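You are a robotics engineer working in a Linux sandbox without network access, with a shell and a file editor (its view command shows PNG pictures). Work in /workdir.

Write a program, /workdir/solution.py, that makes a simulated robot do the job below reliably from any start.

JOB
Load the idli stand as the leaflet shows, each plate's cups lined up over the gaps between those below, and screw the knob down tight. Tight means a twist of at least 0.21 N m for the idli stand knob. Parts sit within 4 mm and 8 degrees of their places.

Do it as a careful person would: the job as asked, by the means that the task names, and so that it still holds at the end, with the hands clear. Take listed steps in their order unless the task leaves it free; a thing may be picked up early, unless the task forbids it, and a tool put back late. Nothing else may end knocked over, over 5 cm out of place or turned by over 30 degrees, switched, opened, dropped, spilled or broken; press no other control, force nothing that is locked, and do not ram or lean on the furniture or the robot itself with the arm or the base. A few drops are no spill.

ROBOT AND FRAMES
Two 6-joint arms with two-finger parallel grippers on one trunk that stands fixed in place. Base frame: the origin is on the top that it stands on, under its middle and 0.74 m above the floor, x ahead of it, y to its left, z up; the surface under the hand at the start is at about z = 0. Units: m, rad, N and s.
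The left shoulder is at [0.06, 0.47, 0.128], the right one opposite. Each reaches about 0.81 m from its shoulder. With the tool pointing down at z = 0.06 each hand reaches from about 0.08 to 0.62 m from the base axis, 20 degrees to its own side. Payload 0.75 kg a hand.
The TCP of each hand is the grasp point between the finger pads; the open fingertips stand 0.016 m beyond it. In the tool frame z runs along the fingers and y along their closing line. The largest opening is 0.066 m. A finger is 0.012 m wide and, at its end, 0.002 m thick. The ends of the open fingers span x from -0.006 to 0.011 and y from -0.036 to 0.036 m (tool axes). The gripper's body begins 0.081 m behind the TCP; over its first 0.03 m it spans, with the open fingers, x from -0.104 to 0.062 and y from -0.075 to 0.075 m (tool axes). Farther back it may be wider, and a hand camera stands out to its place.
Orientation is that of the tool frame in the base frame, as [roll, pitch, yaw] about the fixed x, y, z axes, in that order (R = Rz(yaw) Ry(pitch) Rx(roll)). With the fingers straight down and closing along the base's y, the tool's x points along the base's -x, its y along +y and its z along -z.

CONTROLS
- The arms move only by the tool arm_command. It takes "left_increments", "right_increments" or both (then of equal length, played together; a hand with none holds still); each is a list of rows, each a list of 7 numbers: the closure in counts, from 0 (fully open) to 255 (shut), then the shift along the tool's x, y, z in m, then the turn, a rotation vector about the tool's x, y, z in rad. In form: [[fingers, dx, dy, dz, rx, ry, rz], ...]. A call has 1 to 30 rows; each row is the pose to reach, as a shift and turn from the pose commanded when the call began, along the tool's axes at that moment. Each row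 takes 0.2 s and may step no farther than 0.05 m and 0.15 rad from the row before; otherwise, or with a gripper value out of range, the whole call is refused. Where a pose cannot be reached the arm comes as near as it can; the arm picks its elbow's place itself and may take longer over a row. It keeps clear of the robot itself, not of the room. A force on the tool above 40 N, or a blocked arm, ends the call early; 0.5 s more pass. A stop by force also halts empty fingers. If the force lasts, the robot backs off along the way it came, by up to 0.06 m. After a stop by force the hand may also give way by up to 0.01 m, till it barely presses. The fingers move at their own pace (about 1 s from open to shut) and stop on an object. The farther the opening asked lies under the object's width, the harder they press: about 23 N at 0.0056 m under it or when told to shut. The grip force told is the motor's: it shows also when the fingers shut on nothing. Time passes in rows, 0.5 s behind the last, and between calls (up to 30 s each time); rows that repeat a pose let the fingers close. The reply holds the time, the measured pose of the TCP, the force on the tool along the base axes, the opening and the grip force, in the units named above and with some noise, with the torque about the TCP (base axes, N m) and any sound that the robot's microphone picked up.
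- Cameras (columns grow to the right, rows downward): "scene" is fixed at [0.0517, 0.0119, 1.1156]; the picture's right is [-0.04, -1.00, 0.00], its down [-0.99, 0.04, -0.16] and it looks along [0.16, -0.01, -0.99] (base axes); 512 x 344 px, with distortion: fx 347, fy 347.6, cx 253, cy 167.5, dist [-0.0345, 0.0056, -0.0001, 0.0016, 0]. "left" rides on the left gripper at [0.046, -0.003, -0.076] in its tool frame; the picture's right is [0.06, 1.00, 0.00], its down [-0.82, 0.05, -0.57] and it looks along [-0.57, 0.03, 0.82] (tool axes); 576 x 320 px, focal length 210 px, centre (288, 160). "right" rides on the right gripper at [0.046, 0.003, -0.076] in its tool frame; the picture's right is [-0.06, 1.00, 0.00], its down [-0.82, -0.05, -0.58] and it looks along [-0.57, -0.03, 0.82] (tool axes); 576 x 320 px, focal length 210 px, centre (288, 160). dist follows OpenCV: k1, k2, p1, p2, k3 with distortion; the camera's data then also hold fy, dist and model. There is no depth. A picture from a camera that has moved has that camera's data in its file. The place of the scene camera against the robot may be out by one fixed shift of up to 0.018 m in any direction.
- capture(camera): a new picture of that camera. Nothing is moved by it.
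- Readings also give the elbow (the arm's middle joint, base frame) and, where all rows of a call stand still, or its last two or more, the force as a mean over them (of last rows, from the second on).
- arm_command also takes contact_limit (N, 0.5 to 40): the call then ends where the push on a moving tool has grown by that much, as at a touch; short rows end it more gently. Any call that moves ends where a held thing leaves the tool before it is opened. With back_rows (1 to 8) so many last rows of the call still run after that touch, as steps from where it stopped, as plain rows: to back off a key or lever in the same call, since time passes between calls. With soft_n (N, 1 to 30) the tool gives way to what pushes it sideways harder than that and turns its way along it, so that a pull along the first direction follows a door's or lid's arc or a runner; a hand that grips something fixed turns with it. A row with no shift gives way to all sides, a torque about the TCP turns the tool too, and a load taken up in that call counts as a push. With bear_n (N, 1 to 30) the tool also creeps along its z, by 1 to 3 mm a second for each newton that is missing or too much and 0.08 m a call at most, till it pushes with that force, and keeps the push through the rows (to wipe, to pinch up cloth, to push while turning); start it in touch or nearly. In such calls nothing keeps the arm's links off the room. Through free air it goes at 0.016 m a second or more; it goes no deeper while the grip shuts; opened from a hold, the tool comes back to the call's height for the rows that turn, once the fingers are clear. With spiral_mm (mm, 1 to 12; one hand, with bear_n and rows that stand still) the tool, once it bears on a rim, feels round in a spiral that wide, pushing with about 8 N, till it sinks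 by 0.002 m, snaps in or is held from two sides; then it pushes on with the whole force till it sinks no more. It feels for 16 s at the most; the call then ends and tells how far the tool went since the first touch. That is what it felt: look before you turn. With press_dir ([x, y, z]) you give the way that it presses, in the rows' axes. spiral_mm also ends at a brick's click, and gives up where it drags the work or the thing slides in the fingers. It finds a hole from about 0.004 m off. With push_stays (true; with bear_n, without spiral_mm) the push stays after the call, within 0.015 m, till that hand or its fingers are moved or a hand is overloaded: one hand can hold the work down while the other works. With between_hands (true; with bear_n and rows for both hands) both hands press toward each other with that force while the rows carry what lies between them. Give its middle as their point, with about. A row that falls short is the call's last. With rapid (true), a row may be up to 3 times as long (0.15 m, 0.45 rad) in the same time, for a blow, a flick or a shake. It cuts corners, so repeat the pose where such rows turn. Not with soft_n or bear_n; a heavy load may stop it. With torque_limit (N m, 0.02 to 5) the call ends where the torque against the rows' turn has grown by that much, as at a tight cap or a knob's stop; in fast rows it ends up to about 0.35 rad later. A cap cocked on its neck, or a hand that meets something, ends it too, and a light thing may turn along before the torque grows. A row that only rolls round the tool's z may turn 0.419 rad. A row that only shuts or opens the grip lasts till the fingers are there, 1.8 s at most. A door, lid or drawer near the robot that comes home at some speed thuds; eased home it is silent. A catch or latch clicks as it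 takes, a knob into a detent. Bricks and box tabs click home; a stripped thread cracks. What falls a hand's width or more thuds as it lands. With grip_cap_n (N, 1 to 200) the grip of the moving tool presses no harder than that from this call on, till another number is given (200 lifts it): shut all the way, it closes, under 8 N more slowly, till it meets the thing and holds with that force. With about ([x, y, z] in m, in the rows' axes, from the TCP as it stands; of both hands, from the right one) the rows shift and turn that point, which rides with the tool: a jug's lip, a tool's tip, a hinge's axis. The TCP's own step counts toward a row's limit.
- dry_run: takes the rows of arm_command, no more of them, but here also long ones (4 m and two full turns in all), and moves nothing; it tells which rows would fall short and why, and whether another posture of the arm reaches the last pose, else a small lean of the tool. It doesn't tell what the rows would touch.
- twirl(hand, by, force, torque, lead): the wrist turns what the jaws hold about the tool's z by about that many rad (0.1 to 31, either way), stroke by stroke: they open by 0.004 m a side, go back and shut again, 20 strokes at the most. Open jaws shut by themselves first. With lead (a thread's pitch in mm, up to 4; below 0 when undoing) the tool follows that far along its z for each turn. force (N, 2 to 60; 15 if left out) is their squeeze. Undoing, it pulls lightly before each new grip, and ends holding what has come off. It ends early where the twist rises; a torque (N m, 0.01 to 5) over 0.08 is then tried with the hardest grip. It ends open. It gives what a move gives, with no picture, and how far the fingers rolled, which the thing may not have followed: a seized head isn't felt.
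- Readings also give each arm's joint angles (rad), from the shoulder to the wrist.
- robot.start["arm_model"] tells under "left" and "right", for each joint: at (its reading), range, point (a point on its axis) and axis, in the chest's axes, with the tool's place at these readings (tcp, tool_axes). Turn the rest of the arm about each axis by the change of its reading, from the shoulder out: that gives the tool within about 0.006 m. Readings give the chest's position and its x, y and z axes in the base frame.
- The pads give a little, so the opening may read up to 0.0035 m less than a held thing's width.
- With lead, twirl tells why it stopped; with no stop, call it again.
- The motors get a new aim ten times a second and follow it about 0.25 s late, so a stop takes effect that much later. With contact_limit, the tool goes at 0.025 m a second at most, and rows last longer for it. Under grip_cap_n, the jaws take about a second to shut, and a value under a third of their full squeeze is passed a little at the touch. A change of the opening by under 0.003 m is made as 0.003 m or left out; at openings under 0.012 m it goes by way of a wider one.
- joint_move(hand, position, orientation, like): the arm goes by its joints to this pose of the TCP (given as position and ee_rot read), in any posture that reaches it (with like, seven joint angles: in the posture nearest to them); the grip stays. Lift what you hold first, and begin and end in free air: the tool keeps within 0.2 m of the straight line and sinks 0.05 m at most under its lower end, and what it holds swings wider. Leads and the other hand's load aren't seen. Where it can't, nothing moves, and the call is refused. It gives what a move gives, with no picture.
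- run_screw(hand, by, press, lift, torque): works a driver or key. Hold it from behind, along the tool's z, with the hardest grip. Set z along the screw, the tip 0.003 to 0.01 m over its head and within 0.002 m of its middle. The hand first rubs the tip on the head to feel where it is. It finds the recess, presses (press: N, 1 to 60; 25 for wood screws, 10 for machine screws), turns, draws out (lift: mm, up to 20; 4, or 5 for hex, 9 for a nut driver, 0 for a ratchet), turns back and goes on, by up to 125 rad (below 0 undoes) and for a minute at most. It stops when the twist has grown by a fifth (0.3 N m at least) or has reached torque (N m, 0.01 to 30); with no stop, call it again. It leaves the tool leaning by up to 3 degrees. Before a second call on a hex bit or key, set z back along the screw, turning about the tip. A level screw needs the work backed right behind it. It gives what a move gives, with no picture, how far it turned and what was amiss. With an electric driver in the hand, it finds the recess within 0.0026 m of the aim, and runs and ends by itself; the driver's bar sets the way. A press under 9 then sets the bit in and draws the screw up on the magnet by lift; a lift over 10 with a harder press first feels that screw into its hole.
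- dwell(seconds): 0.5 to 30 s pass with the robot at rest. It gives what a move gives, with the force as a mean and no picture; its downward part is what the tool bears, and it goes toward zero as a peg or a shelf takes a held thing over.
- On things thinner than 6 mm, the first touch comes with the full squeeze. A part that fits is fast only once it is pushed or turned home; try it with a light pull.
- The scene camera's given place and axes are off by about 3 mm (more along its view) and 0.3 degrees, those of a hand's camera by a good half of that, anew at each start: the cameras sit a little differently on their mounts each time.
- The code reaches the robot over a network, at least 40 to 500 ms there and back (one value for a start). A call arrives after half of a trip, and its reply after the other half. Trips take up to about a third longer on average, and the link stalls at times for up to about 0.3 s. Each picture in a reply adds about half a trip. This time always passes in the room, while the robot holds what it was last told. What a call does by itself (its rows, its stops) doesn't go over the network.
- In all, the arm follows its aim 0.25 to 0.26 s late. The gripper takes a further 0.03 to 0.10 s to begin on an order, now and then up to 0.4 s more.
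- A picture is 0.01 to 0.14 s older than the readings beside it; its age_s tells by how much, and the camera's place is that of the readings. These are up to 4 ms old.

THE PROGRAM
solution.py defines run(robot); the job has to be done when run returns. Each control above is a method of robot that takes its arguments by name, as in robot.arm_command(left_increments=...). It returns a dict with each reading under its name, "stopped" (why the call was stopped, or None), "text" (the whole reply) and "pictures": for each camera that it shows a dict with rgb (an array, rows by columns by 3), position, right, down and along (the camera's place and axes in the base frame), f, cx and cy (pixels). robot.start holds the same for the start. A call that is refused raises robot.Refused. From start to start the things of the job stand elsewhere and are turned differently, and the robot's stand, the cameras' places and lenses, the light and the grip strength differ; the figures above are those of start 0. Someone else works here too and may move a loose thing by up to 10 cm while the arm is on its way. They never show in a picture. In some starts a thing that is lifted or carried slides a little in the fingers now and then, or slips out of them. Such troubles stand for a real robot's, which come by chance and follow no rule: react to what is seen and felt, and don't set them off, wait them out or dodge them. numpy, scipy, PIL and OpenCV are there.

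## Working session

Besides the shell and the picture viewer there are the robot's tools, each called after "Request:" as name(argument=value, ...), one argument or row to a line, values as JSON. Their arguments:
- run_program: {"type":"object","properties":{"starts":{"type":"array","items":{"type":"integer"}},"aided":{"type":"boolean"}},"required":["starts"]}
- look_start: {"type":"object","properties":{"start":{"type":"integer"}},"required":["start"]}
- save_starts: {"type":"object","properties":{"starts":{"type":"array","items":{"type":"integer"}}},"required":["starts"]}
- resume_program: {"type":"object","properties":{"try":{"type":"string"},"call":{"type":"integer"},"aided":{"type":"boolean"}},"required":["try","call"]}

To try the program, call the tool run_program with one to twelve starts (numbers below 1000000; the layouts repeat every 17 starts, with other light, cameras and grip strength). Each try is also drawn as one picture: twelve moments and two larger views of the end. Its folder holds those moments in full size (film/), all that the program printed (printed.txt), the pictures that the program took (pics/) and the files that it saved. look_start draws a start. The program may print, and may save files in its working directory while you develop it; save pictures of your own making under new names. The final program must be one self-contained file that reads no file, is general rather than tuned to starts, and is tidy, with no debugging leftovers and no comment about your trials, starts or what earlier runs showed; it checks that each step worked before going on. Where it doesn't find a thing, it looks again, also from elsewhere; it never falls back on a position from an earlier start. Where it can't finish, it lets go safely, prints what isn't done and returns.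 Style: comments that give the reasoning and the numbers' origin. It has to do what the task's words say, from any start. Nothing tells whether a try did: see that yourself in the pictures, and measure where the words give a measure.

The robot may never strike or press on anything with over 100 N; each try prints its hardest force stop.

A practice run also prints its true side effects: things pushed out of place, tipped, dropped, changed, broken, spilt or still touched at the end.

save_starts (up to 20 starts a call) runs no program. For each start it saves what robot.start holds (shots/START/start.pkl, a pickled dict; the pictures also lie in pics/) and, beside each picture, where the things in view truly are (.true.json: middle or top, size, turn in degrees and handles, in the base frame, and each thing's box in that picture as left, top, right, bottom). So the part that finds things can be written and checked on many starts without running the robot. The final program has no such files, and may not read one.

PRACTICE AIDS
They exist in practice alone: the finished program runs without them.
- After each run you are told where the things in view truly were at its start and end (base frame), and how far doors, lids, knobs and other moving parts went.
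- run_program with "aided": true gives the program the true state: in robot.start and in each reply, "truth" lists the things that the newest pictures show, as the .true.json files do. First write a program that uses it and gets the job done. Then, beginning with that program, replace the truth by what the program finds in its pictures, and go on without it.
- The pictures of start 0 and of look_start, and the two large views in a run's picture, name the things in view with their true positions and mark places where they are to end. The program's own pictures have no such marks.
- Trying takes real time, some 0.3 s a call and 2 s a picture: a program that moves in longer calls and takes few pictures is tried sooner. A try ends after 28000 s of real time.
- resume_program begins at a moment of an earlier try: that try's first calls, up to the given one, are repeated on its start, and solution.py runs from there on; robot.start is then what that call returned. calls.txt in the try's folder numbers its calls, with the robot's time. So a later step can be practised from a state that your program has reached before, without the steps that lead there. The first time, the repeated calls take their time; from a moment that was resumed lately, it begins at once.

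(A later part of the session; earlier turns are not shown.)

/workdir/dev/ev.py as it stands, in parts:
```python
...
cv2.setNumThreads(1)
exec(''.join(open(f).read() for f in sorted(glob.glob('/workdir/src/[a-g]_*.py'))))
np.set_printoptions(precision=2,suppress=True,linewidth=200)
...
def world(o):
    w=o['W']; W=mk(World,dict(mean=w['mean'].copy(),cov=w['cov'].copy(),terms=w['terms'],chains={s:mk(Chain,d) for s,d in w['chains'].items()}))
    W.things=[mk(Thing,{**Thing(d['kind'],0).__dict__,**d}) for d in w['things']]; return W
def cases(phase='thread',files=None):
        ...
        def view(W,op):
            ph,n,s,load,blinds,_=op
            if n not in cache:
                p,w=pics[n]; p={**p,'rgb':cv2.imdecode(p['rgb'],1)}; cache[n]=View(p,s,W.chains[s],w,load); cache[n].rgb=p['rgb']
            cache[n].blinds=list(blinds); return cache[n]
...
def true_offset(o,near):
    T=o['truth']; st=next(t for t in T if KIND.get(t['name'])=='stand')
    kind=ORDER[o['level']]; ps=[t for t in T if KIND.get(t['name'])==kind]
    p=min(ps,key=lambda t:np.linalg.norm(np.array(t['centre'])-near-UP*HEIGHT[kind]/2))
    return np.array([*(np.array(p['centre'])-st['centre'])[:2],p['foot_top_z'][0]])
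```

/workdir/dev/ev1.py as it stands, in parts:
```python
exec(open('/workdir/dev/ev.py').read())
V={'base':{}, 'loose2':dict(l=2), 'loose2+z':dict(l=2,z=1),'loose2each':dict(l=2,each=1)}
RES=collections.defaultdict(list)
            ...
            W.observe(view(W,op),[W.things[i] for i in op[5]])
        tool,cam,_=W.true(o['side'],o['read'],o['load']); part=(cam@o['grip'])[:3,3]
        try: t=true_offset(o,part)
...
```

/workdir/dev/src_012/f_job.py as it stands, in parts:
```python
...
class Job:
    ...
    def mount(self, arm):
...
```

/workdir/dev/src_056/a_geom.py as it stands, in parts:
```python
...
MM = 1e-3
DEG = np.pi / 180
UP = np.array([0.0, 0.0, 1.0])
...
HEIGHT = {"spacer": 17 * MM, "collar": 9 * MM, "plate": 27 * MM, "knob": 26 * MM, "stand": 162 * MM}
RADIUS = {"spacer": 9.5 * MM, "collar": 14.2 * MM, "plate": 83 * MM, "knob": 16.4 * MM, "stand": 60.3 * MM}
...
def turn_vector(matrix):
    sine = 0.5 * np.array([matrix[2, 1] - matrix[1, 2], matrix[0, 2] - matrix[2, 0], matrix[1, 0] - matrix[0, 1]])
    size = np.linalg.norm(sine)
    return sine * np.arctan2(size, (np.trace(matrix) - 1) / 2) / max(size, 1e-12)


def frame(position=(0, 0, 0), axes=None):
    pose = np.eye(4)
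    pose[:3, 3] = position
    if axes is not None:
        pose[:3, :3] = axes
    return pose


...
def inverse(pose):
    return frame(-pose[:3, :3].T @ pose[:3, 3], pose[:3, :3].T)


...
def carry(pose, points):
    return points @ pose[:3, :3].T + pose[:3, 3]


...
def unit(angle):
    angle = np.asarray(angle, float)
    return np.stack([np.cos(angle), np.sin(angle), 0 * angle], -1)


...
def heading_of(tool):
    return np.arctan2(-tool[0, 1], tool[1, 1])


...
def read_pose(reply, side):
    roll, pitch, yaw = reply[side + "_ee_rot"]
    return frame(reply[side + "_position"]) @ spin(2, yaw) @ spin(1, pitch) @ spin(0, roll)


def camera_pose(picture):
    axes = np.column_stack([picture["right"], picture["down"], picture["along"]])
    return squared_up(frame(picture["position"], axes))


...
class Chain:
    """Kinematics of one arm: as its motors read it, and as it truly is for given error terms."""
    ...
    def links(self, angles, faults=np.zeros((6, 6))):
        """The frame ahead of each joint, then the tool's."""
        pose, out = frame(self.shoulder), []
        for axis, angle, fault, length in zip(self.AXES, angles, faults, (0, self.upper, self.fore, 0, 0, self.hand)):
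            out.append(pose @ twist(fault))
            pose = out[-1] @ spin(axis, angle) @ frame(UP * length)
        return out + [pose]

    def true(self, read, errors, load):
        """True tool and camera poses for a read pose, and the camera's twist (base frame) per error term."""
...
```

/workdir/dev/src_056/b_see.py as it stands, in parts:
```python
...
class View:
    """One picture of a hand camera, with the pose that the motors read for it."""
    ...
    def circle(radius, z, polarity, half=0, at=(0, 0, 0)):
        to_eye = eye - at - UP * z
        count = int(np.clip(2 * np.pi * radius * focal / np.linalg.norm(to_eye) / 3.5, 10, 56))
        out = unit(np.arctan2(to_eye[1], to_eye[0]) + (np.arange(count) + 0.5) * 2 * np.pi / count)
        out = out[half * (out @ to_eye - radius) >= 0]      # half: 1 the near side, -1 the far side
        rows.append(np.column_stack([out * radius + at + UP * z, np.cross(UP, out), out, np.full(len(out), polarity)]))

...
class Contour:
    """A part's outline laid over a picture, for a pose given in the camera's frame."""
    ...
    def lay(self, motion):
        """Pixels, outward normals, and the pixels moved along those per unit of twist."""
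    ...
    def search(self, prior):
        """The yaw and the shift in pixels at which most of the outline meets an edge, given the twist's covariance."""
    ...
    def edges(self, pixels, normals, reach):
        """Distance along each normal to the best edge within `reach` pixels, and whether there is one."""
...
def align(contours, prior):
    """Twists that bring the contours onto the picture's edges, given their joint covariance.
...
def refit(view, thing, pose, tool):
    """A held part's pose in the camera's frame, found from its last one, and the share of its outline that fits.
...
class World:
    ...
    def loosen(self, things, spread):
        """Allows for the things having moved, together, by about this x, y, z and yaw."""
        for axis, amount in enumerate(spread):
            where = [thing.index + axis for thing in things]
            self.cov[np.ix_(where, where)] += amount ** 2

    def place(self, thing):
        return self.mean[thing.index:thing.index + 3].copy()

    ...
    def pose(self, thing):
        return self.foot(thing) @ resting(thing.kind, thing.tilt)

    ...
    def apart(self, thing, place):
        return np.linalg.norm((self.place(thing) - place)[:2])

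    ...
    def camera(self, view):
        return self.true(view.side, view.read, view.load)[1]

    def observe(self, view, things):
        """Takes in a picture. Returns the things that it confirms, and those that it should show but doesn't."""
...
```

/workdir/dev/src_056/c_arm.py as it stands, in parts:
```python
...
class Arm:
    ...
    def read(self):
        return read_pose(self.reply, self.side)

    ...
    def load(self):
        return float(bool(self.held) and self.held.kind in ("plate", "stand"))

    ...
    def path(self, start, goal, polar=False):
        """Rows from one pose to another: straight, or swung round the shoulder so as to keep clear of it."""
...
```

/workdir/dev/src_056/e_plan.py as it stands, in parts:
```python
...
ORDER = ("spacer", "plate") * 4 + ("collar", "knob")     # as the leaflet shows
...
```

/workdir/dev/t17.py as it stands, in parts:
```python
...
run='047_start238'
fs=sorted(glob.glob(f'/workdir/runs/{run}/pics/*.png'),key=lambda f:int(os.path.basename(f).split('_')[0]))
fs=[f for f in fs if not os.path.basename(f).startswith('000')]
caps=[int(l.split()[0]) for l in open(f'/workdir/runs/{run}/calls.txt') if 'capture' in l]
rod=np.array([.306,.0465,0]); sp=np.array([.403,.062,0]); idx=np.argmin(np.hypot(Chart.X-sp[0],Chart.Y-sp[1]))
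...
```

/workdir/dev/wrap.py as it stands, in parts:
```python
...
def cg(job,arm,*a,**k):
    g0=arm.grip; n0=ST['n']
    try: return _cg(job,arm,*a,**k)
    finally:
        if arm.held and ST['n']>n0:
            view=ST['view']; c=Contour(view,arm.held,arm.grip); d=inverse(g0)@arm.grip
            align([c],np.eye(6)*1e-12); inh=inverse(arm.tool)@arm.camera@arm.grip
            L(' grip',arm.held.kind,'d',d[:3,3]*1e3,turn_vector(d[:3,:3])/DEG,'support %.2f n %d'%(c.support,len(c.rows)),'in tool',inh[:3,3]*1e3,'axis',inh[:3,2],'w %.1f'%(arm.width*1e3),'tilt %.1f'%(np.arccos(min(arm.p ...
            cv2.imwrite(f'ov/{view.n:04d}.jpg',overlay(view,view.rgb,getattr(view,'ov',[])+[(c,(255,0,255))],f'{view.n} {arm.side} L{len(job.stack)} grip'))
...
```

```bash
cd /workdir; cat > /tmp/m.py <<'E'
exec(open('/workdir/dev/ev.py').read())
for run in ('034_start103','034_start101','058_start267','058_start269','049_start236','034_start98'):
    R=pickle.load(open(f'/workdir/runs/{run}/rec.pkl','rb')); st=R[0][2]
    for s in('left','right'):
        ch=Chain(st,s); D=[]; D2=[]
        for n,(name,kw,o) in enumerate(R):
            if name=='capture' and kw['camera']==s:
                last=next(x[2] for x in R[n-1::-1] if isinstance(x[2],dict) and s+'_position' in x[2] and x[0]!='capture')
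                d=inverse(read_pose(last,s)@ch.mount)@camera_pose(o['pictures'][s]); D.append([*d[:3,3]*1e3,*turn_vector(d[:3,:3])/DEG])
        D=np.array(D); print(run,s,'mount',ch.mount[:3,3]*1e3,'pic - read: median',np.median(D,0),'mad',np.median(abs(D-np.median(D,0)),0)*1.48)
print([k for k in R[6][2]] if R[6][0]=='capture' else R[6][0], R[6][2].get('text','')[:600])
E
python /tmp/m.py
```

```text
034_start103 left mount [ 45.18  -4.14 -76.11] pic - read: median [ 1.93 -0.27  0.7  -0.04  0.03  0.09] mad [0.4  0.39 0.37 0.05 0.05 0.03]
034_start103 right mount [ 45.39   2.39 -76.81] pic - read: median [-0.23 -0.49 -0.6   0.07 -0.05  0.04] mad [0.29 0.3  0.36 0.07 0.06 0.06]
034_start101 left mount [ 47.33  -1.12 -76.08] pic - read: median [-2.01  0.05 -0.59  0.    0.01 -0.11] mad [1.36 0.53 0.69 0.05 0.05 0.04]
034_start101 right mount [ 47.39   3.47 -77.  ] pic - read: median [0.12 0.99 0.78 0.06 0.01 0.05] mad [0.21 0.22 0.39 0.04 0.04 0.03]
058_start267 left mount [ 45.43  -1.11 -76.1 ] pic - read: median [-0.15 -1.39 -1.32  0.06 -0.02 -0.02] mad [0.25 0.28 0.33 0.04 0.05 0.04]
058_start267 right mount [ 46.28   3.71 -77.  ] pic - read: median [-0.37  0.37  0.41 -0.09 -0.   -0.01] mad [0.4  0.33 0.63 0.06 0.05 0.05]
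058_start269 left mount [ 47.28  -1.43 -75.99] pic - read: median [-1.46  0.18 -0.54 -0.04 -0.04 -0.01] mad [1.16 0.44 0.35 0.07 0.04 0.06]
058_start269 right mount [ 47.33   3.26 -76.81] pic - read: median [ 0.27  1.05  0.65 -0.    0.11  0.04] mad [0.22 0.19 0.24 0.04 0.05 0.03]
049_start236 left mount [ 47.73  -2.32 -75.79] pic - read: median [-1.49  0.62 -0.25  0.02  0.05  0.07] mad [0.43 0.32 0.38 0.04 0.04 0.04]
049_start236 right mount [ 47.24   2.97 -76.91] pic - read: median [ 0.21  0.65  0.37  0.1  -0.05 -0.03] mad [0.49 0.41 0.31 0.05 0.05 0.04]
034_start98 left mount [ 44.93  -3.66 -76.22] pic - read: median [ 1.79 -0.52  0.67 -0.03  0.11  0.07] mad [0.25 0.35 0.45 0.04 0.05 0.05]
034_start98 right mount [ 45.64   2.66 -77.3 ] pic - read: median [-0.41 -0.46 -0.09  0.1   0.06  0.02] mad [0.57 0.31 0.6  0.06 0.05 0.05]
['stopped', 'text', 'taken', 'truth', 'pictures'] taken
```

```bash
cd /workdir; cat > /tmp/m.py <<'E'
exec(open('/workdir/dev/ev.py').read())
def sk(v): return np.array([[0,-v[2],v[1]],[v[2],0,-v[0]],[-v[1],v[0],0]])
for run in ('034_start103','034_start101','058_start267','058_start269','049_start236','034_start98'):
    R=pickle.load(open(f'/workdir/runs/{run}/rec.pkl','rb')); st=R[0][2]
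    for s in('left','right'):
        ch=Chain(st,s); A=[]; y=[]; J=[]; rot=[]
        for n,(name,kw,o) in enumerate(R):
            if name=='capture' and kw['camera']==s:
                last=next(x[2] for x in R[n-1::-1] if isinstance(x[2],dict) and s+'_position' in x[2] and x[0]!='capture')
                r=read_pose(last,s); c=camera_pose(o['pictures'][s]); A.append(np.hstack([r[:3,:3],np.eye(3),-sk(r[:3,3])])); y.append((c-r)[:3,3])
                q=np.array(last[s+'_joint angles']); q=q[[0,1,3,4,5,6]]; fk=ch.links(q)[6]; J.append([*(r-fk)[:3,3],*(c[:3,3]-(fk@frame([.046,.003*(-1 if s=='left' else 1),-.076]))[:3,3])])
        A=np.vstack(A); y=np.concatenate(y); J=np.array(J)*1e3
        for k in(6,9):
            x=np.linalg.lstsq(A[:,:k],y,rcond=None)[0]; res=(y-A[:,:k]@x).reshape(-1,3)*1e3
            print(run,s,k,'mount',x[:3]*1e3,'b',x[3:6]*1e3,'w',x[6:]*1e3,'res',res.std(0),'max %.1f'%abs(res).max())
        print('      read-fk',J[:,:3].mean(0),J[:,:3].std(0),'pic-fk',J[:,3:].mean(0),J[:,3:].std(0), 'chest',st['chest position'])
E
python /tmp/m.py
```

```text
034_start103 left 6 mount [ 46.39  -2.8  -76.11] b [ 1.15 -1.23 -0.01] w [] res [0.18 0.17 0.22] max 0.6
034_start103 left 9 mount [ 46.39  -2.78 -76.09] b [ 1.13 -1.17 -0.01] w [ 0.02 -0.07 -0.19] res [0.18 0.17 0.22] max 0.6
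      read-fk [  30.13 -707.44  -12.03] [ 11.51 320.86  21.2 ] pic-fk [  26.24 -588.76  -12.44] [ 11.94 295.63  21.27] chest [0.0001, -0.0001, 0.1279]
034_start103 right 6 mount [ 46.47   2.79 -75.92] b [ 0.78 -0.29  1.08] w [] res [0.17 0.16 0.19] max 0.5
034_start103 right 9 mount [ 46.47   2.79 -75.92] b [ 0.82 -0.24  1.05] w [-0.06 -0.07 -0.19] res [0.16 0.16 0.19] max 0.5
      read-fk [32.99 39.78 -9.3 ] [11.6  12.1  23.47] pic-fk [33.7  39.23 -8.44] [11.5  12.09 23.46] chest [0.0001, -0.0001, 0.1279]
034_start101 left 6 mount [ 46.44  -2.79 -76.07] b [-0.82  1.57  0.05] w [] res [0.15 0.15 0.21] max 0.8
034_start101 left 9 mount [ 46.44  -2.79 -76.06] b [-0.83  1.58  0.07] w [0.04 0.07 0.  ] res [0.15 0.15 0.21] max 0.8
      read-fk [  31.05 -652.23  -12.91] [ 12.05 240.31  20.98] pic-fk [  26.92 -571.14  -13.06] [ 11.65 261.49  20.99] chest [-0.0001, 0.0, 0.128]
034_start101 right 6 mount [ 46.43   2.74 -76.08] b [-0.79  0.43  0.91] w [] res [0.19 0.13 0.22] max 0.6
034_start101 right 9 mount [ 46.42   2.71 -76.08] b [-0.77  0.37  0.77] w [-0.09 -0.46  0.2 ] res [0.19 0.13 0.22] max 0.6
      read-fk [31.41 41.75 -5.86] [13.18 12.85 21.89] pic-fk [30.61 41.77 -5.05] [13.22 12.85 21.98] chest [-0.0001, 0.0, 0.128]
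058_start267 left 6 mount [ 46.5   -2.77 -76.03] b [0.85 1.5  0.06] w [] res [0.18 0.18 0.15] max 0.6
058_start267 left 9 mount [ 46.47  -2.75 -76.  ] b [ 0.87  1.59 -0.03] w [ 0.14 -0.38 -0.19] res [0.18 0.18 0.14] max 0.6
      read-fk [  26.83 -737.6   -16.25] [ 12.82 336.26  24.13] pic-fk [  22.97 -630.03  -16.48] [ 13.02 318.36  24.19] chest [0.0, 0.0, 0.1282]
058_start267 right 6 mount [ 46.46   2.83 -76.03] b [-0.03  0.83  1.02] w [] res [0.16 0.13 0.15] max 0.4
058_start267 right 9 mount [ 46.47   2.83 -76.01] b [-0.08  0.85  1.14] w [ 0.1   0.33 -0.02] res [0.16 0.13 0.15] max 0.4
      read-fk [ 30.16  40.25 -12.86] [13.57 16.91 20.56] pic-fk [ 30.    40.87 -11.99] [13.67 16.97 20.54] chest [0.0, 0.0, 0.1282]
058_start269 left 6 mount [ 46.46  -2.79 -76.  ] b [-0.64  1.39  0.1 ] w [] res [0.18 0.15 0.16] max 0.5
058_start269 left 9 mount [ 46.46  -2.79 -76.  ] b [-0.64  1.39  0.11] w [-0.05 -0.   -0.04] res [0.18 0.15 0.16] max 0.5
      read-fk [  29.19 -637.63  -14.86] [ 12.17 238.16  19.45] pic-fk [  25.39 -565.28  -14.91] [ 11.85 242.3   19.42] chest [0.0001, -0.0, 0.128]
058_start269 right 6 mount [ 46.38   2.82 -76.08] b [-0.6   0.4   0.79] w [] res [0.13 0.17 0.12] max 0.4
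058_start269 right 9 mount [ 46.37   2.81 -76.07] b [-0.56  0.37  0.71] w [-0.12 -0.26  0.03] res [0.13 0.17 0.12] max 0.4
      read-fk [33.27 36.97  0.53] [15.12 15.01 25.51] pic-fk [32.63 37.02  1.27] [15.13 15.01 25.58] chest [0.0001, -0.0, 0.128]
049_start236 left 6 mount [ 46.47  -2.77 -76.09] b [-1.37  0.56  0.03] w [] res [0.18 0.15 0.17] max 0.5
049_start236 left 9 mount [ 46.47  -2.75 -76.06] b [-1.44  0.63  0.07] w [ 0.08  0.08 -0.22] res [0.18 0.15 0.17] max 0.5
      read-fk [  34.57 -493.53   -0.03] [ 13.66 309.87  22.43] pic-fk [  28.92 -405.07   -0.13] [ 13.99 284.51  22.46] chest [-0.0001, 0.0, 0.1279]
049_start236 right 6 mount [ 46.43   2.79 -76.06] b [-0.72 -0.14  0.82] w [] res [0.17 0.19 0.19] max 0.5
049_start236 right 9 mount [ 46.42   2.79 -76.07] b [-0.68 -0.11  0.76] w [-0.02 -0.16 -0.12] res [0.17 0.19 0.19] max 0.5
      read-fk [27.29 43.28 -9.48] [14.99 16.43 19.6 ] pic-fk [26.55 42.89 -8.73] [14.99 16.4  19.6 ] chest [-0.0001, 0.0, 0.1279]
034_start98 left 6 mount [ 46.52  -2.82 -75.98] b [ 1.5  -1.2   0.16] w [] res [0.16 0.15 0.15] max 0.6
034_start98 left 9 mount [ 46.53  -2.84 -75.98] b [ 1.52 -1.22  0.18] w [0.1  0.14 0.17] res [0.16 0.15 0.15] max 0.6
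      read-fk [  30.64 -655.52   -6.83] [ 10.55 307.12  19.49] pic-fk [  27.31 -539.32   -6.93] [ 11.53 269.73  19.55] chest [0.0001, -0.0001, 0.1279]
034_start98 right 6 mount [ 46.44   2.79 -76.11] b [ 0.88 -0.17  0.98] w [] res [0.17 0.16 0.18] max 0.8
034_start98 right 9 mount [ 46.45   2.79 -76.07] b [ 0.89 -0.24  0.95] w [-0.37 -0.09  0.01] res [0.17 0.16 0.17] max 0.7
      read-fk [ 28.7   41.36 -15.46] [12.5  13.21 21.69] pic-fk [ 29.55  41.   -14.53] [12.53 13.27 21.71] chest [0.0001, -0.0001, 0.1279]
```

```bash
cd /workdir; cat > /tmp/m.py <<'E'
exec(open('/workdir/dev/ev.py').read())
import os
M={'left':[],'right':[]}; W=[]
for f in sorted(glob.glob('/workdir/runs/0[2-5]*/rec.pkl'))[::2]:
    if os.path.getsize(f)<3e7: continue
    R=pickle.load(open(f,'rb')); st=R[0][2]
    for s in M:
        A=[]; y=[]
        for n,(name,kw,o) in enumerate(R):
            if name=='capture' and kw['camera']==s:
                last=next(x[2] for x in R[n-1::-1] if isinstance(x[2],dict) and s+'_position' in x[2] and x[0]!='capture')
                r=read_pose(last,s); c=camera_pose(o['pictures'][s]); A.append(np.hstack([r[:3,:3],np.eye(3)])); y.append((c-r)[:3,3])
        if len(A)<30: continue
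        A=np.vstack(A); y=np.concatenate(y); x=np.linalg.lstsq(A,y,rcond=None)[0]; res=np.linalg.norm((y-A@x).reshape(-1,3),axis=1)*1e3
        M[s].append([*x*1e3,np.percentile(res,99),res.max(),st['pictures'][s]['f']])
for s,X in M.items(): X=np.array(X); print(s,len(X),'\n mean',X.mean(0),'\n sd',X.std(0),'\n min',X.min(0),'\n max',X.max(0))
E
python /tmp/m.py
python - <<'E'
s=open('/workdir/dev/ev1.py').read()
s=s.replace("V={'base':{}, 'loose2':dict(l=2), 'loose2+z':dict(l=2,z=1),'loose2each':dict(l=2,each=1)}","V={'base':{}, 'loose2':dict(l=2)}")
s=s.replace("tool,cam,_=W.true(o['side'],o['read'],o['load'])","tool,cam,_=W.true(o['side'],view(W,o['ops'][-1]).read,o['load'])")
open('/workdir/dev/ev1.py','w').write(s)
E
OMP_NUM_THREADS=1 python dev/ev1.py 2>&1 | tail -60
```

```text
left 47 
 mean [ 46.47  -2.79 -76.07   0.11   0.13   0.03   0.55   0.64 210.5 ] 
 sd [0.03 0.04 0.07 1.19 1.33 0.07 0.08 0.21 0.  ] 
 min [ 46.39  -2.91 -76.19  -2.21  -2.08  -0.1    0.44   0.46 210.5 ] 
 max [ 46.57  -2.64 -75.89   2.05   2.07   0.21   0.95   1.86 210.5 ]
right 47 
 mean [ 46.46   2.78 -76.07   0.01   0.08   0.97   0.54   0.63 210.5 ] 
 sd [0.04 0.03 0.08 0.63 0.6  0.14 0.07 0.14 0.  ] 
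 min [ 46.38   2.68 -76.22  -0.94  -0.94   0.72   0.4    0.42 210.5 ] 
 max [ 46.58   2.84 -75.83   1.04   1.01   1.28   0.7    1.08 210.5 ]
('base', 'stand')
   sp0 l n17 mean [-1.04  0.14  0.17] sd [1.28 0.38 1.18] | r n10 mean [-1.17  0.11  0.27] sd [0.65 0.34 0.52]
   sp l n24 mean [-0.63 -0.04 -0.27] sd [0.58 0.54 0.45] | r n33 mean [-0.36  0.06 -0.22] sd [0.7  0.53 0.6 ]
   pl l n38 mean [-0.26 -0.06 -1.43] sd [0.76 0.67 1.1 ] | r n38 mean [-0.02  0.13 -0.97] sd [0.69 0.53 0.88]
   co l n13 mean [-2.04 -0.09  0.46] sd [0.34 0.65 0.54] | r n6 mean [-1.39  0.08  0.86] sd [0.81 0.31 0.75]
   kn l n8 mean [-0.06  0.22 -0.19] sd [0.78 0.51 0.53] | r n11 mean [ 0.26  0.12 -0.19] sd [0.36 0.36 0.83]
('base', 'marker')
   sp0 l n17 mean [-1.04  0.14  0.17] sd [1.28 0.38 1.18] | r n10 mean [-1.17  0.11  0.27] sd [0.65 0.34 0.52]
   sp l n24 mean [-0.53 -0.13 -0.27] sd [0.64 0.73 0.45] | r n33 mean [-0.44  0.13 -0.22] sd [0.85 0.61 0.6 ]
   pl l n38 mean [-0.21 -0.16 -1.43] sd [0.85 0.8  1.1 ] | r n38 mean [-0.13  0.26 -0.97] sd [0.86 0.65 0.88]
   co l n13 mean [-2.09 -0.07  0.46] sd [0.41 0.68 0.54] | r n6 mean [-1.34  0.15  0.86] sd [0.78 0.33 0.75]
   kn l n8 mean [-0.04  0.39 -0.19] sd [0.82 0.47 0.53] | r n11 mean [ 0.23  0.24 -0.19] sd [0.52 0.41 0.83]
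('loose2', 'stand')
   sp0 l n17 mean [-0.9   0.06  0.17] sd [1.23 0.3  1.18] | r n10 mean [-1.14  0.15  0.26] sd [0.62 0.31 0.53]
   sp l n24 mean [-0.46 -0.04 -0.27] sd [0.64 0.55 0.45] | r n33 mean [-0.09  0.14 -0.22] sd [0.76 0.52 0.6 ]
   pl l n38 mean [-0.06 -0.16 -1.42] sd [0.81 0.68 1.11] | r n38 mean [ 0.11  0.27 -0.97] sd [0.72 0.59 0.88]
   co l n13 mean [-1.94 -0.16  0.46] sd [0.41 0.64 0.54] | r n6 mean [-1.36  0.14  0.85] sd [0.76 0.36 0.76]
   kn l n8 mean [-0.02  0.29 -0.19] sd [0.68 0.52 0.52] | r n11 mean [ 0.08  0.27 -0.1 ] sd [0.43 0.37 0.86]
('loose2', 'marker')
   sp0 l n17 mean [-0.9   0.06  0.17] sd [1.23 0.3  1.18] | r n10 mean [-1.14  0.15  0.26] sd [0.62 0.31 0.53]
   sp l n24 mean [-0.37 -0.13 -0.27] sd [0.71 0.73 0.45] | r n33 mean [-0.2   0.23 -0.22] sd [0.92 0.58 0.6 ]
   pl l n38 mean [-0.02 -0.26 -1.42] sd [0.9  0.82 1.11] | r n38 mean [-0.    0.4  -0.97] sd [0.86 0.69 0.88]
   co l n13 mean [-2.   -0.12  0.46] sd [0.48 0.68 0.54] | r n6 mean [-1.31  0.2   0.85] sd [0.74 0.37 0.76]
   kn l n8 mean [ 0.    0.45 -0.19] sd [0.75 0.5  0.52] | r n11 mean [ 0.02  0.39 -0.1 ] sd [0.62 0.4  0.86]
```

```bash
cd /workdir; cat > dev/ev2.py <<'E'
exec(open('/workdir/dev/ev.py').read())
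RES=collections.defaultdict(list); R0=dict(RADIUS); H0=dict(HEIGHT)
for o,view in cases():
    lev=o['level']; kind=ORDER[lev]
    if kind not in('collar','spacer'): continue
    RADIUS.update(R0); HEIGHT.update(H0)
    W=world(o); stand=W.things[o['stand']]; held=W.things[o['held']]
    for op in o['ops']:
        if op[0]!='watch': W.observe(view(W,op),[W.things[i] for i in op[5]])
    v=view(W,o['ops'][-1]); tool,cam,_=W.true(o['side'],v.read,o['load']); h=unit(heading_of(tool))
    try: t=true_offset(o,(cam@o['grip'])[:3,3])
    except (StopIteration,ValueError): continue
    for dr,dh in ((0,0),(-.1,0),(-.2,0),(-.3,0),(-.4,0),(-.2,-.3),(-.3,-.3),(0,-.3),(-.1,-.3)):
        RADIUS[kind]=R0[kind]+dr*MM; HEIGHT[kind]=H0[kind]+dh*MM; g=o['grip']
        for _ in range(3): sup,g=refit(v,held,g,inverse(cam)@tool)
        e=(t-((cam@g)[:3,3]-W.place(stand)*[1,1,0]))*1e3; inh=(inverse(tool)@cam@g)[:3,3]*1e3
        RES[kind+'0'*(lev==0),dr,dh].append((e@h,np.cross(h,e)[2],e[2],sup,np.arccos((cam@g)[2,2])/DEG,inh[0],inh[2]))
for k in sorted(RES): A=np.array(RES[k]); print(k,len(A),A.mean(0),A.std(0)[:3])
E
OMP_NUM_THREADS=1 python dev/ev2.py; python - <<'E'
import pickle
R=pickle.load(open('/workdir/runs/058_start267/rec.pkl','rb'))
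for t in R[0][2]['truth']: print({k:v for k,v in t.items() if k in('name','size','foot_top_z')})
E
```

```text
('collar', -0.4, 0) 19 [-0.22 -0.02 -0.48  0.79  0.37  8.86 17.14] [0.65 0.57 0.69]
('collar', -0.3, -0.3) 19 [ 0.09 -0.02 -0.9   0.78  0.36  8.89 16.62] [0.65 0.57 0.63]
('collar', -0.3, 0) 19 [-0.63 -0.02 -0.2   0.79  0.35  8.66 17.6 ] [0.64 0.57 0.69]
('collar', -0.2, -0.3) 19 [-0.33 -0.03 -0.63  0.78  0.36  8.68 17.07] [0.65 0.57 0.63]
('collar', -0.2, 0) 19 [-1.04 -0.03  0.06  0.79  0.35  8.45 18.04] [0.64 0.57 0.68]
('collar', -0.1, -0.3) 19 [-0.74 -0.03 -0.36  0.78  0.38  8.48 17.52] [0.66 0.56 0.63]
('collar', -0.1, 0) 19 [-1.45 -0.03  0.33  0.79  0.35  8.24 18.49] [0.64 0.57 0.68]
('collar', 0, -0.3) 19 [-1.18 -0.04 -0.08  0.78  0.4   8.26 17.99] [0.66 0.57 0.63]
('collar', 0, 0) 19 [-1.87 -0.04  0.6   0.79  0.35  8.03 18.94] [0.65 0.57 0.68]
('spacer', -0.4, 0) 57 [ 0.9   0.04 -1.06  0.88  0.69  9.47 16.39] [0.65 0.53 0.5 ]
('spacer', -0.3, -0.3) 57 [ 1.4   0.02 -1.55  0.89  0.42  9.64 15.72] [0.66 0.53 0.52]
('spacer', -0.3, 0) 57 [ 0.58  0.03 -0.87  0.89  0.51  9.3  16.74] [0.65 0.54 0.51]
('spacer', -0.2, -0.3) 57 [ 1.06  0.01 -1.34  0.9   0.42  9.46 16.07] [0.68 0.53 0.54]
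('spacer', -0.2, 0) 57 [ 0.24  0.02 -0.67  0.9   0.39  9.13 17.08] [0.66 0.54 0.52]
('spacer', -0.1, -0.3) 57 [ 0.71  0.01 -1.14  0.9   0.48  9.27 16.44] [0.69 0.54 0.54]
('spacer', -0.1, 0) 57 [-0.11  0.02 -0.46  0.9   0.35  8.94 17.44] [0.68 0.54 0.54]
('spacer', 0, -0.3) 57 [ 0.36  0.01 -0.93  0.91  0.57  9.09 16.79] [0.7  0.53 0.55]
('spacer', 0, 0) 57 [-0.46  0.02 -0.25  0.9   0.38  8.75 17.81] [0.68 0.54 0.54]
('spacer0', -0.4, 0) 27 [ 0.39  0.12 -0.64  0.81  0.9   9.24 16.71] [1.19 0.36 1.05]
('spacer0', -0.3, -0.3) 27 [ 0.77  0.11 -1.06  0.81  0.7   9.33 16.14] [1.14 0.38 1.03]
('spacer0', -0.3, 0) 27 [ 0.01  0.11 -0.42  0.82  0.78  9.04 17.09] [1.15 0.36 1.04]
('spacer0', -0.2, -0.3) 27 [ 0.42  0.13 -0.87  0.82  0.65  9.15 16.49] [1.13 0.38 1.02]
('spacer0', -0.2, 0) 27 [-0.36  0.11 -0.21  0.83  0.7   8.84 17.47] [1.13 0.37 1.02]
('spacer0', -0.1, -0.3) 27 [ 0.06  0.14 -0.66  0.82  0.65  8.95 16.86] [1.1  0.38 1.  ]
('spacer0', -0.1, 0) 27 [-0.72  0.12  0.    0.83  0.62  8.64 17.84] [1.13 0.38 1.02]
('spacer0', 0, -0.3) 27 [-0.31  0.14 -0.45  0.83  0.71  8.75 17.24] [1.09 0.38 0.98]
('spacer0', 0, 0) 27 [-1.07  0.14  0.21  0.83  0.62  8.45 18.2 ] [1.12 0.38 1.  ]
{'name': 'idli stand', 'size': [0.12, 0.12, 0.162], 'foot_top_z': [0.0, 0.162]}
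{'name': 'plate spacer', 'size': [0.019, 0.019, 0.017], 'foot_top_z': [0.0, 0.017]}
{'name': 'filled idli plate', 'size': [0.166, 0.166, 0.027], 'foot_top_z': [0.0, 0.027]}
{'name': 'plate spacer', 'size': [0.019, 0.019, 0.017], 'foot_top_z': [0.0, 0.017]}
{'name': 'filled idli plate', 'size': [0.166, 0.166, 0.027], 'foot_top_z': [0.0, 0.027]}
{'name': 'plate spacer', 'size': [0.019, 0.019, 0.017], 'foot_top_z': [0.0, 0.017]}
{'name': 'filled idli plate', 'size': [0.166, 0.166, 0.027], 'foot_top_z': [0.0, 0.027]}
{'name': 'plate spacer', 'size': [0.019, 0.019, 0.017], 'foot_top_z': [0.0, 0.017]}
{'name': 'filled idli plate', 'size': [0.166, 0.166, 0.027], 'foot_top_z': [0.0, 0.027]}
{'name': 'locking collar', 'size': [0.028, 0.028, 0.009], 'foot_top_z': [0.0, 0.009]}
{'name': 'idli stand knob', 'size': [0.033, 0.033, 0.026], 'foot_top_z': [0.0, 0.026]}
{'name': 'idli stand leaflet', 'size': [0.42, 0.193, 0.265], 'foot_top_z': [0.0, 0.265]}
```

```bash
cd /workdir; cat > /tmp/f.py <<'E'
exec(open('/workdir/dev/ev.py').read())
import json,os
from PIL import Image
def pic(run,call):
    fs=sorted(glob.glob(f'/workdir/runs/{run}/pics/*.png'),key=lambda f:int(os.path.basename(f).split('_')[0])); fs=[f for f in fs if not os.path.basename(f).startswith('000')]
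    caps=[int(l.split()[0]) for l in open(f'/workdir/runs/{run}/calls.txt') if 'capture' in l]; f=fs[caps.index(call)]
    j=json.load(open(f[:-3]+'json')); j['rgb']=np.array(Image.open(f).convert('RGB')); return j,f.split('_')[-1][:-4]
o,view=next(cases(files=['/tmp/rp/058_start264.pkl'])); print(o['level'],o['side'])
W0=world(o); stand=W0.things[o['stand']]
p,s=pic('057_start264',77); v=View(p,s,W0.chains[s],.018,0.); sup,g=refit(v,W0.things[o['held']],o['grip'],inverse(W0.chains[s].mount)); xy=(W0.camera(v)@g)[:2,3]; print(sup,xy,W0.place(stand))
ims=[]
for call in(70,71,74,77,94,100):
    W=world(o); stand=W.things[o['stand']]; W.mean[stand.index:stand.index+2]=xy
    p,s=pic('057_start264',call); v=View(p,s,W.chains[s],.018 if s=='left' and call<100 else .066,0.)
    if s=='left' and call<100: v.blinds=[(frame(carry(g,UP*HEIGHT['spacer']/2)),RADIUS['spacer']+6*MM)]
    if s=='right': W.loosen([stand],[4*MM,4*MM,0,.05])
    seen,miss=W.observe(v,[stand]); c=Contour(v,stand,inverse(W.camera(v))@W.pose(stand)); align([c],np.eye(6)*1e-12)
    px,nr,_=c.lay(np.zeros(6)); d,f=c.edges(px,nr,1.5); ok=f&(abs(d)<1); disc=c.rows[:,2]<.01
    print(call,s,'seen',len(seen),'miss',len(miss),'support %.2f'%c.support,'disc',disc.sum(),ok[disc].sum(),'rod',(~disc).sum(),ok[~disc].sum(),'moved',(W.place(stand)[:2]-xy)*1e3)
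    im=cv2.resize(p['rgb'][:,:,::-1],None,fx=1.5,fy=1.5)
    for u,k in zip(px,ok): cv2.circle(im,tuple(int(x) for x in (u+.5)*1.5),1,(0,255,0) if k else (0,0,255),-1)
    ims.append(im[::-1,::-1][:,200:700])
cv2.imwrite('/tmp/a.png',np.vstack([np.hstack(ims[:3]),np.hstack(ims[3:])]))
E
python /tmp/f.py
```

```text
0 left
0.8653846153846154 [0.35 0.06] [0.35 0.06 0.  ]
70 left seen 0 miss 1 support 0.07 disc 39 1 rod 4 2 moved [0. 0.]
71 right seen 0 miss 0 support 0.06 disc 37 1 rod 14 2 moved [0. 0.]
74 left seen 1 miss 0 support 0.41 disc 5 0 rod 36 17 moved [0.15 0.05]
77 left seen 0 miss 1 support 0.27 disc 11 0 rod 45 15 moved [0. 0.]
94 left seen 0 miss 1 support 0.00 disc 24 0 rod 18 0 moved [0. 0.]
100 left seen 0 miss 1 support 0.05 disc 34 1 rod 32 2 moved [0. 0.]
```

View /tmp/a.png

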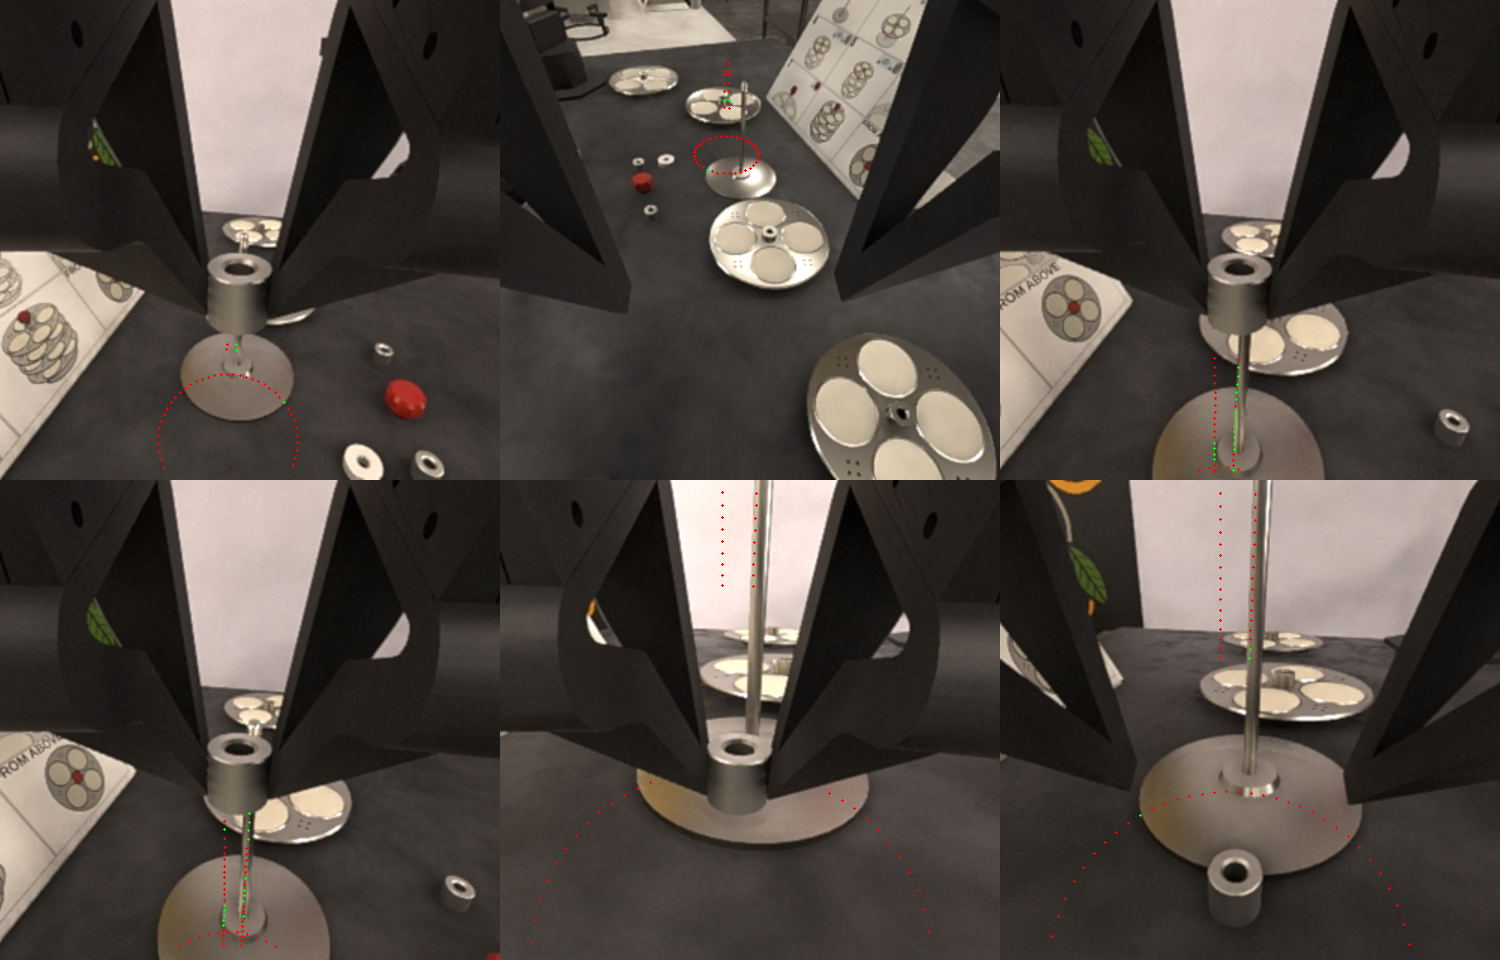

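```bash
cd /workdir; cat runs/0{33,34,35,49,52,58}*/trace.txt | grep " watch " | awk '{s=$0; sub(/.*seen/,"",s); gsub(/[0-9.()]/,"",s); print $4, s}' | sort | uniq -c; cat runs/0{33,34,35,49,52,58}*/trace.txt | awk '/ THREAD /{lev=$NF;k=0} / look /{if(lev!=""&&k==0){s=$0; sub(/.*seen/,"",s); n=split(s,a,"missed"); key=(lev>1)?"pl\\*":"st"; print lev, (a[1]~key)?"S":(a[2]~key)?"M":"-"; k=1}}' | sort | uniq -c | tr '\n' ';'
cat > /tmp/w.py <<'E'
exec(open('/workdir/dev/ev.py').read().replace("open(f).read()","open(f).read().replace('np.linalg.norm(pose[:3, 3]) < 0.6:','np.linalg.norm(pose[:3, 3]) < 0.8:')"))
rng=np.random.default_rng(0); X=[]
for o,view in cases():
    for op in [op for op in o['ops'] if op[0]=='watch'][-1:]:
        res=[]
        for d in(0,.02,.05):
            W=world(o); m=W.things[op[5][0]]; v=view(W,op); dist=np.linalg.norm(W.camera(v)[:3,3]-W.place(m))
            W.mean[m.index:m.index+2]+=d*unit(rng.uniform(0,7))[:2]; p=W.place(m); W.loosen([m],[4*MM,4*MM,0,.05]); s,mi=W.observe(v,[m])
            res.append('-' if not s and not mi else 'A' if mi or W.apart(m,p)>6*MM else 'ok')
        X.append((m.kind,'far' if dist>.6 else 'near',*res))
for k,n in sorted(collections.Counter(X).items()): print(k,n)
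E
OMP_NUM_THREADS=1 python /tmp/w.py
```

```text
     52 l   missed 
      1 l   missed st
    451 l  pl* missed 
    130 l  st missed 
     45 r   missed 
    394 r  pl* missed 
    135 r  st missed 
     51 0 S;     51 1 -;     51 2 S;     51 3 -;     51 4 S;     51 5 -;     51 6 S;     53 7 -;     12 8 -;     40 8 S;      2 9 -;     49 9 S;('plate', 'far', 'ok', 'A', 'A') 2
('plate', 'near', '-', '-', '-') 1
('plate', 'near', '-', '-', 'A') 2
('plate', 'near', 'ok', 'A', 'A') 147
('stand', 'far', 'ok', 'A', 'A') 17
('stand', 'near', 'ok', 'A', 'A') 29
```

```bash
cd /workdir; python - <<'E'
import glob,re
for f in sorted(glob.glob('runs/0[2-5]*/trace.txt')):
    L=open(f).read().split('\n')
    for i,l in enumerate(L):
        if 'MISHAP' in l and ('left the tool' in l or 'no longer in' in l):
            j=max(k for k in range(i) if ' fingers ' in L[k] or k==0); t=lambda s:float(re.match(r'\[\d+ (\d+)\]',s).group(1))
            ph=[m.split()[2] for m in L[j:i] if re.search(r'THREAD|SEAT|SET_DOWN',m)]
            tk=[m for m in L[:i] if ' TAKE ' in m]
            mv=sum(' move ' in m for m in L[j:i])
            print(f.split('/')[1],tk[-1].split()[5] if tk else '?','%.0fs'%(t(l)-t(L[j])),'moves',mv,ph,end=' | ')
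E
```

```text
020_start5 ? 12s moves 0 [] | 022_start1 spacer 6s moves 1 [] | 023_start4 plate 8s moves 1 [] | 023_start8 spacer 6s moves 1 [] | 025_start25 spacer 3s moves 0 [] | 026_start29 plate 6s moves 1 [] | 026_start37 spacer 8s moves 1 [] | 026_start43 plate 4s moves 0 [] | 026_start44 plate 4s moves 0 [] | 029_start63 plate 12s moves 2 ['THREAD'] | 031_start75 knob 6s moves 1 [] | 031_start77 spacer 4s moves 0 [] | 032_start75 knob 6s moves 1 [] | 033_start91 spacer 4s moves 0 [] | 033_start96 plate 7s moves 1 [] | 033_start96 plate 7s moves 1 [] | 033_start96 plate 12s moves 2 ['THREAD'] | 034_start101 plate 4s moves 0 [] | 035_start112 plate 4s moves 0 [] | 035_start114 plate 4s moves 0 [] | 035_start117 plate 9s moves 2 ['THREAD'] | 049_start236 spacer 5s moves 0 [] | 054_start240 knob 248s moves 26 ['THREAD', 'THREAD', 'THREAD', 'THREAD', 'THREAD', 'THREAD', 'THREAD', 'THREAD'] | 058_start269 spacer 6s moves 1 [] | 
```

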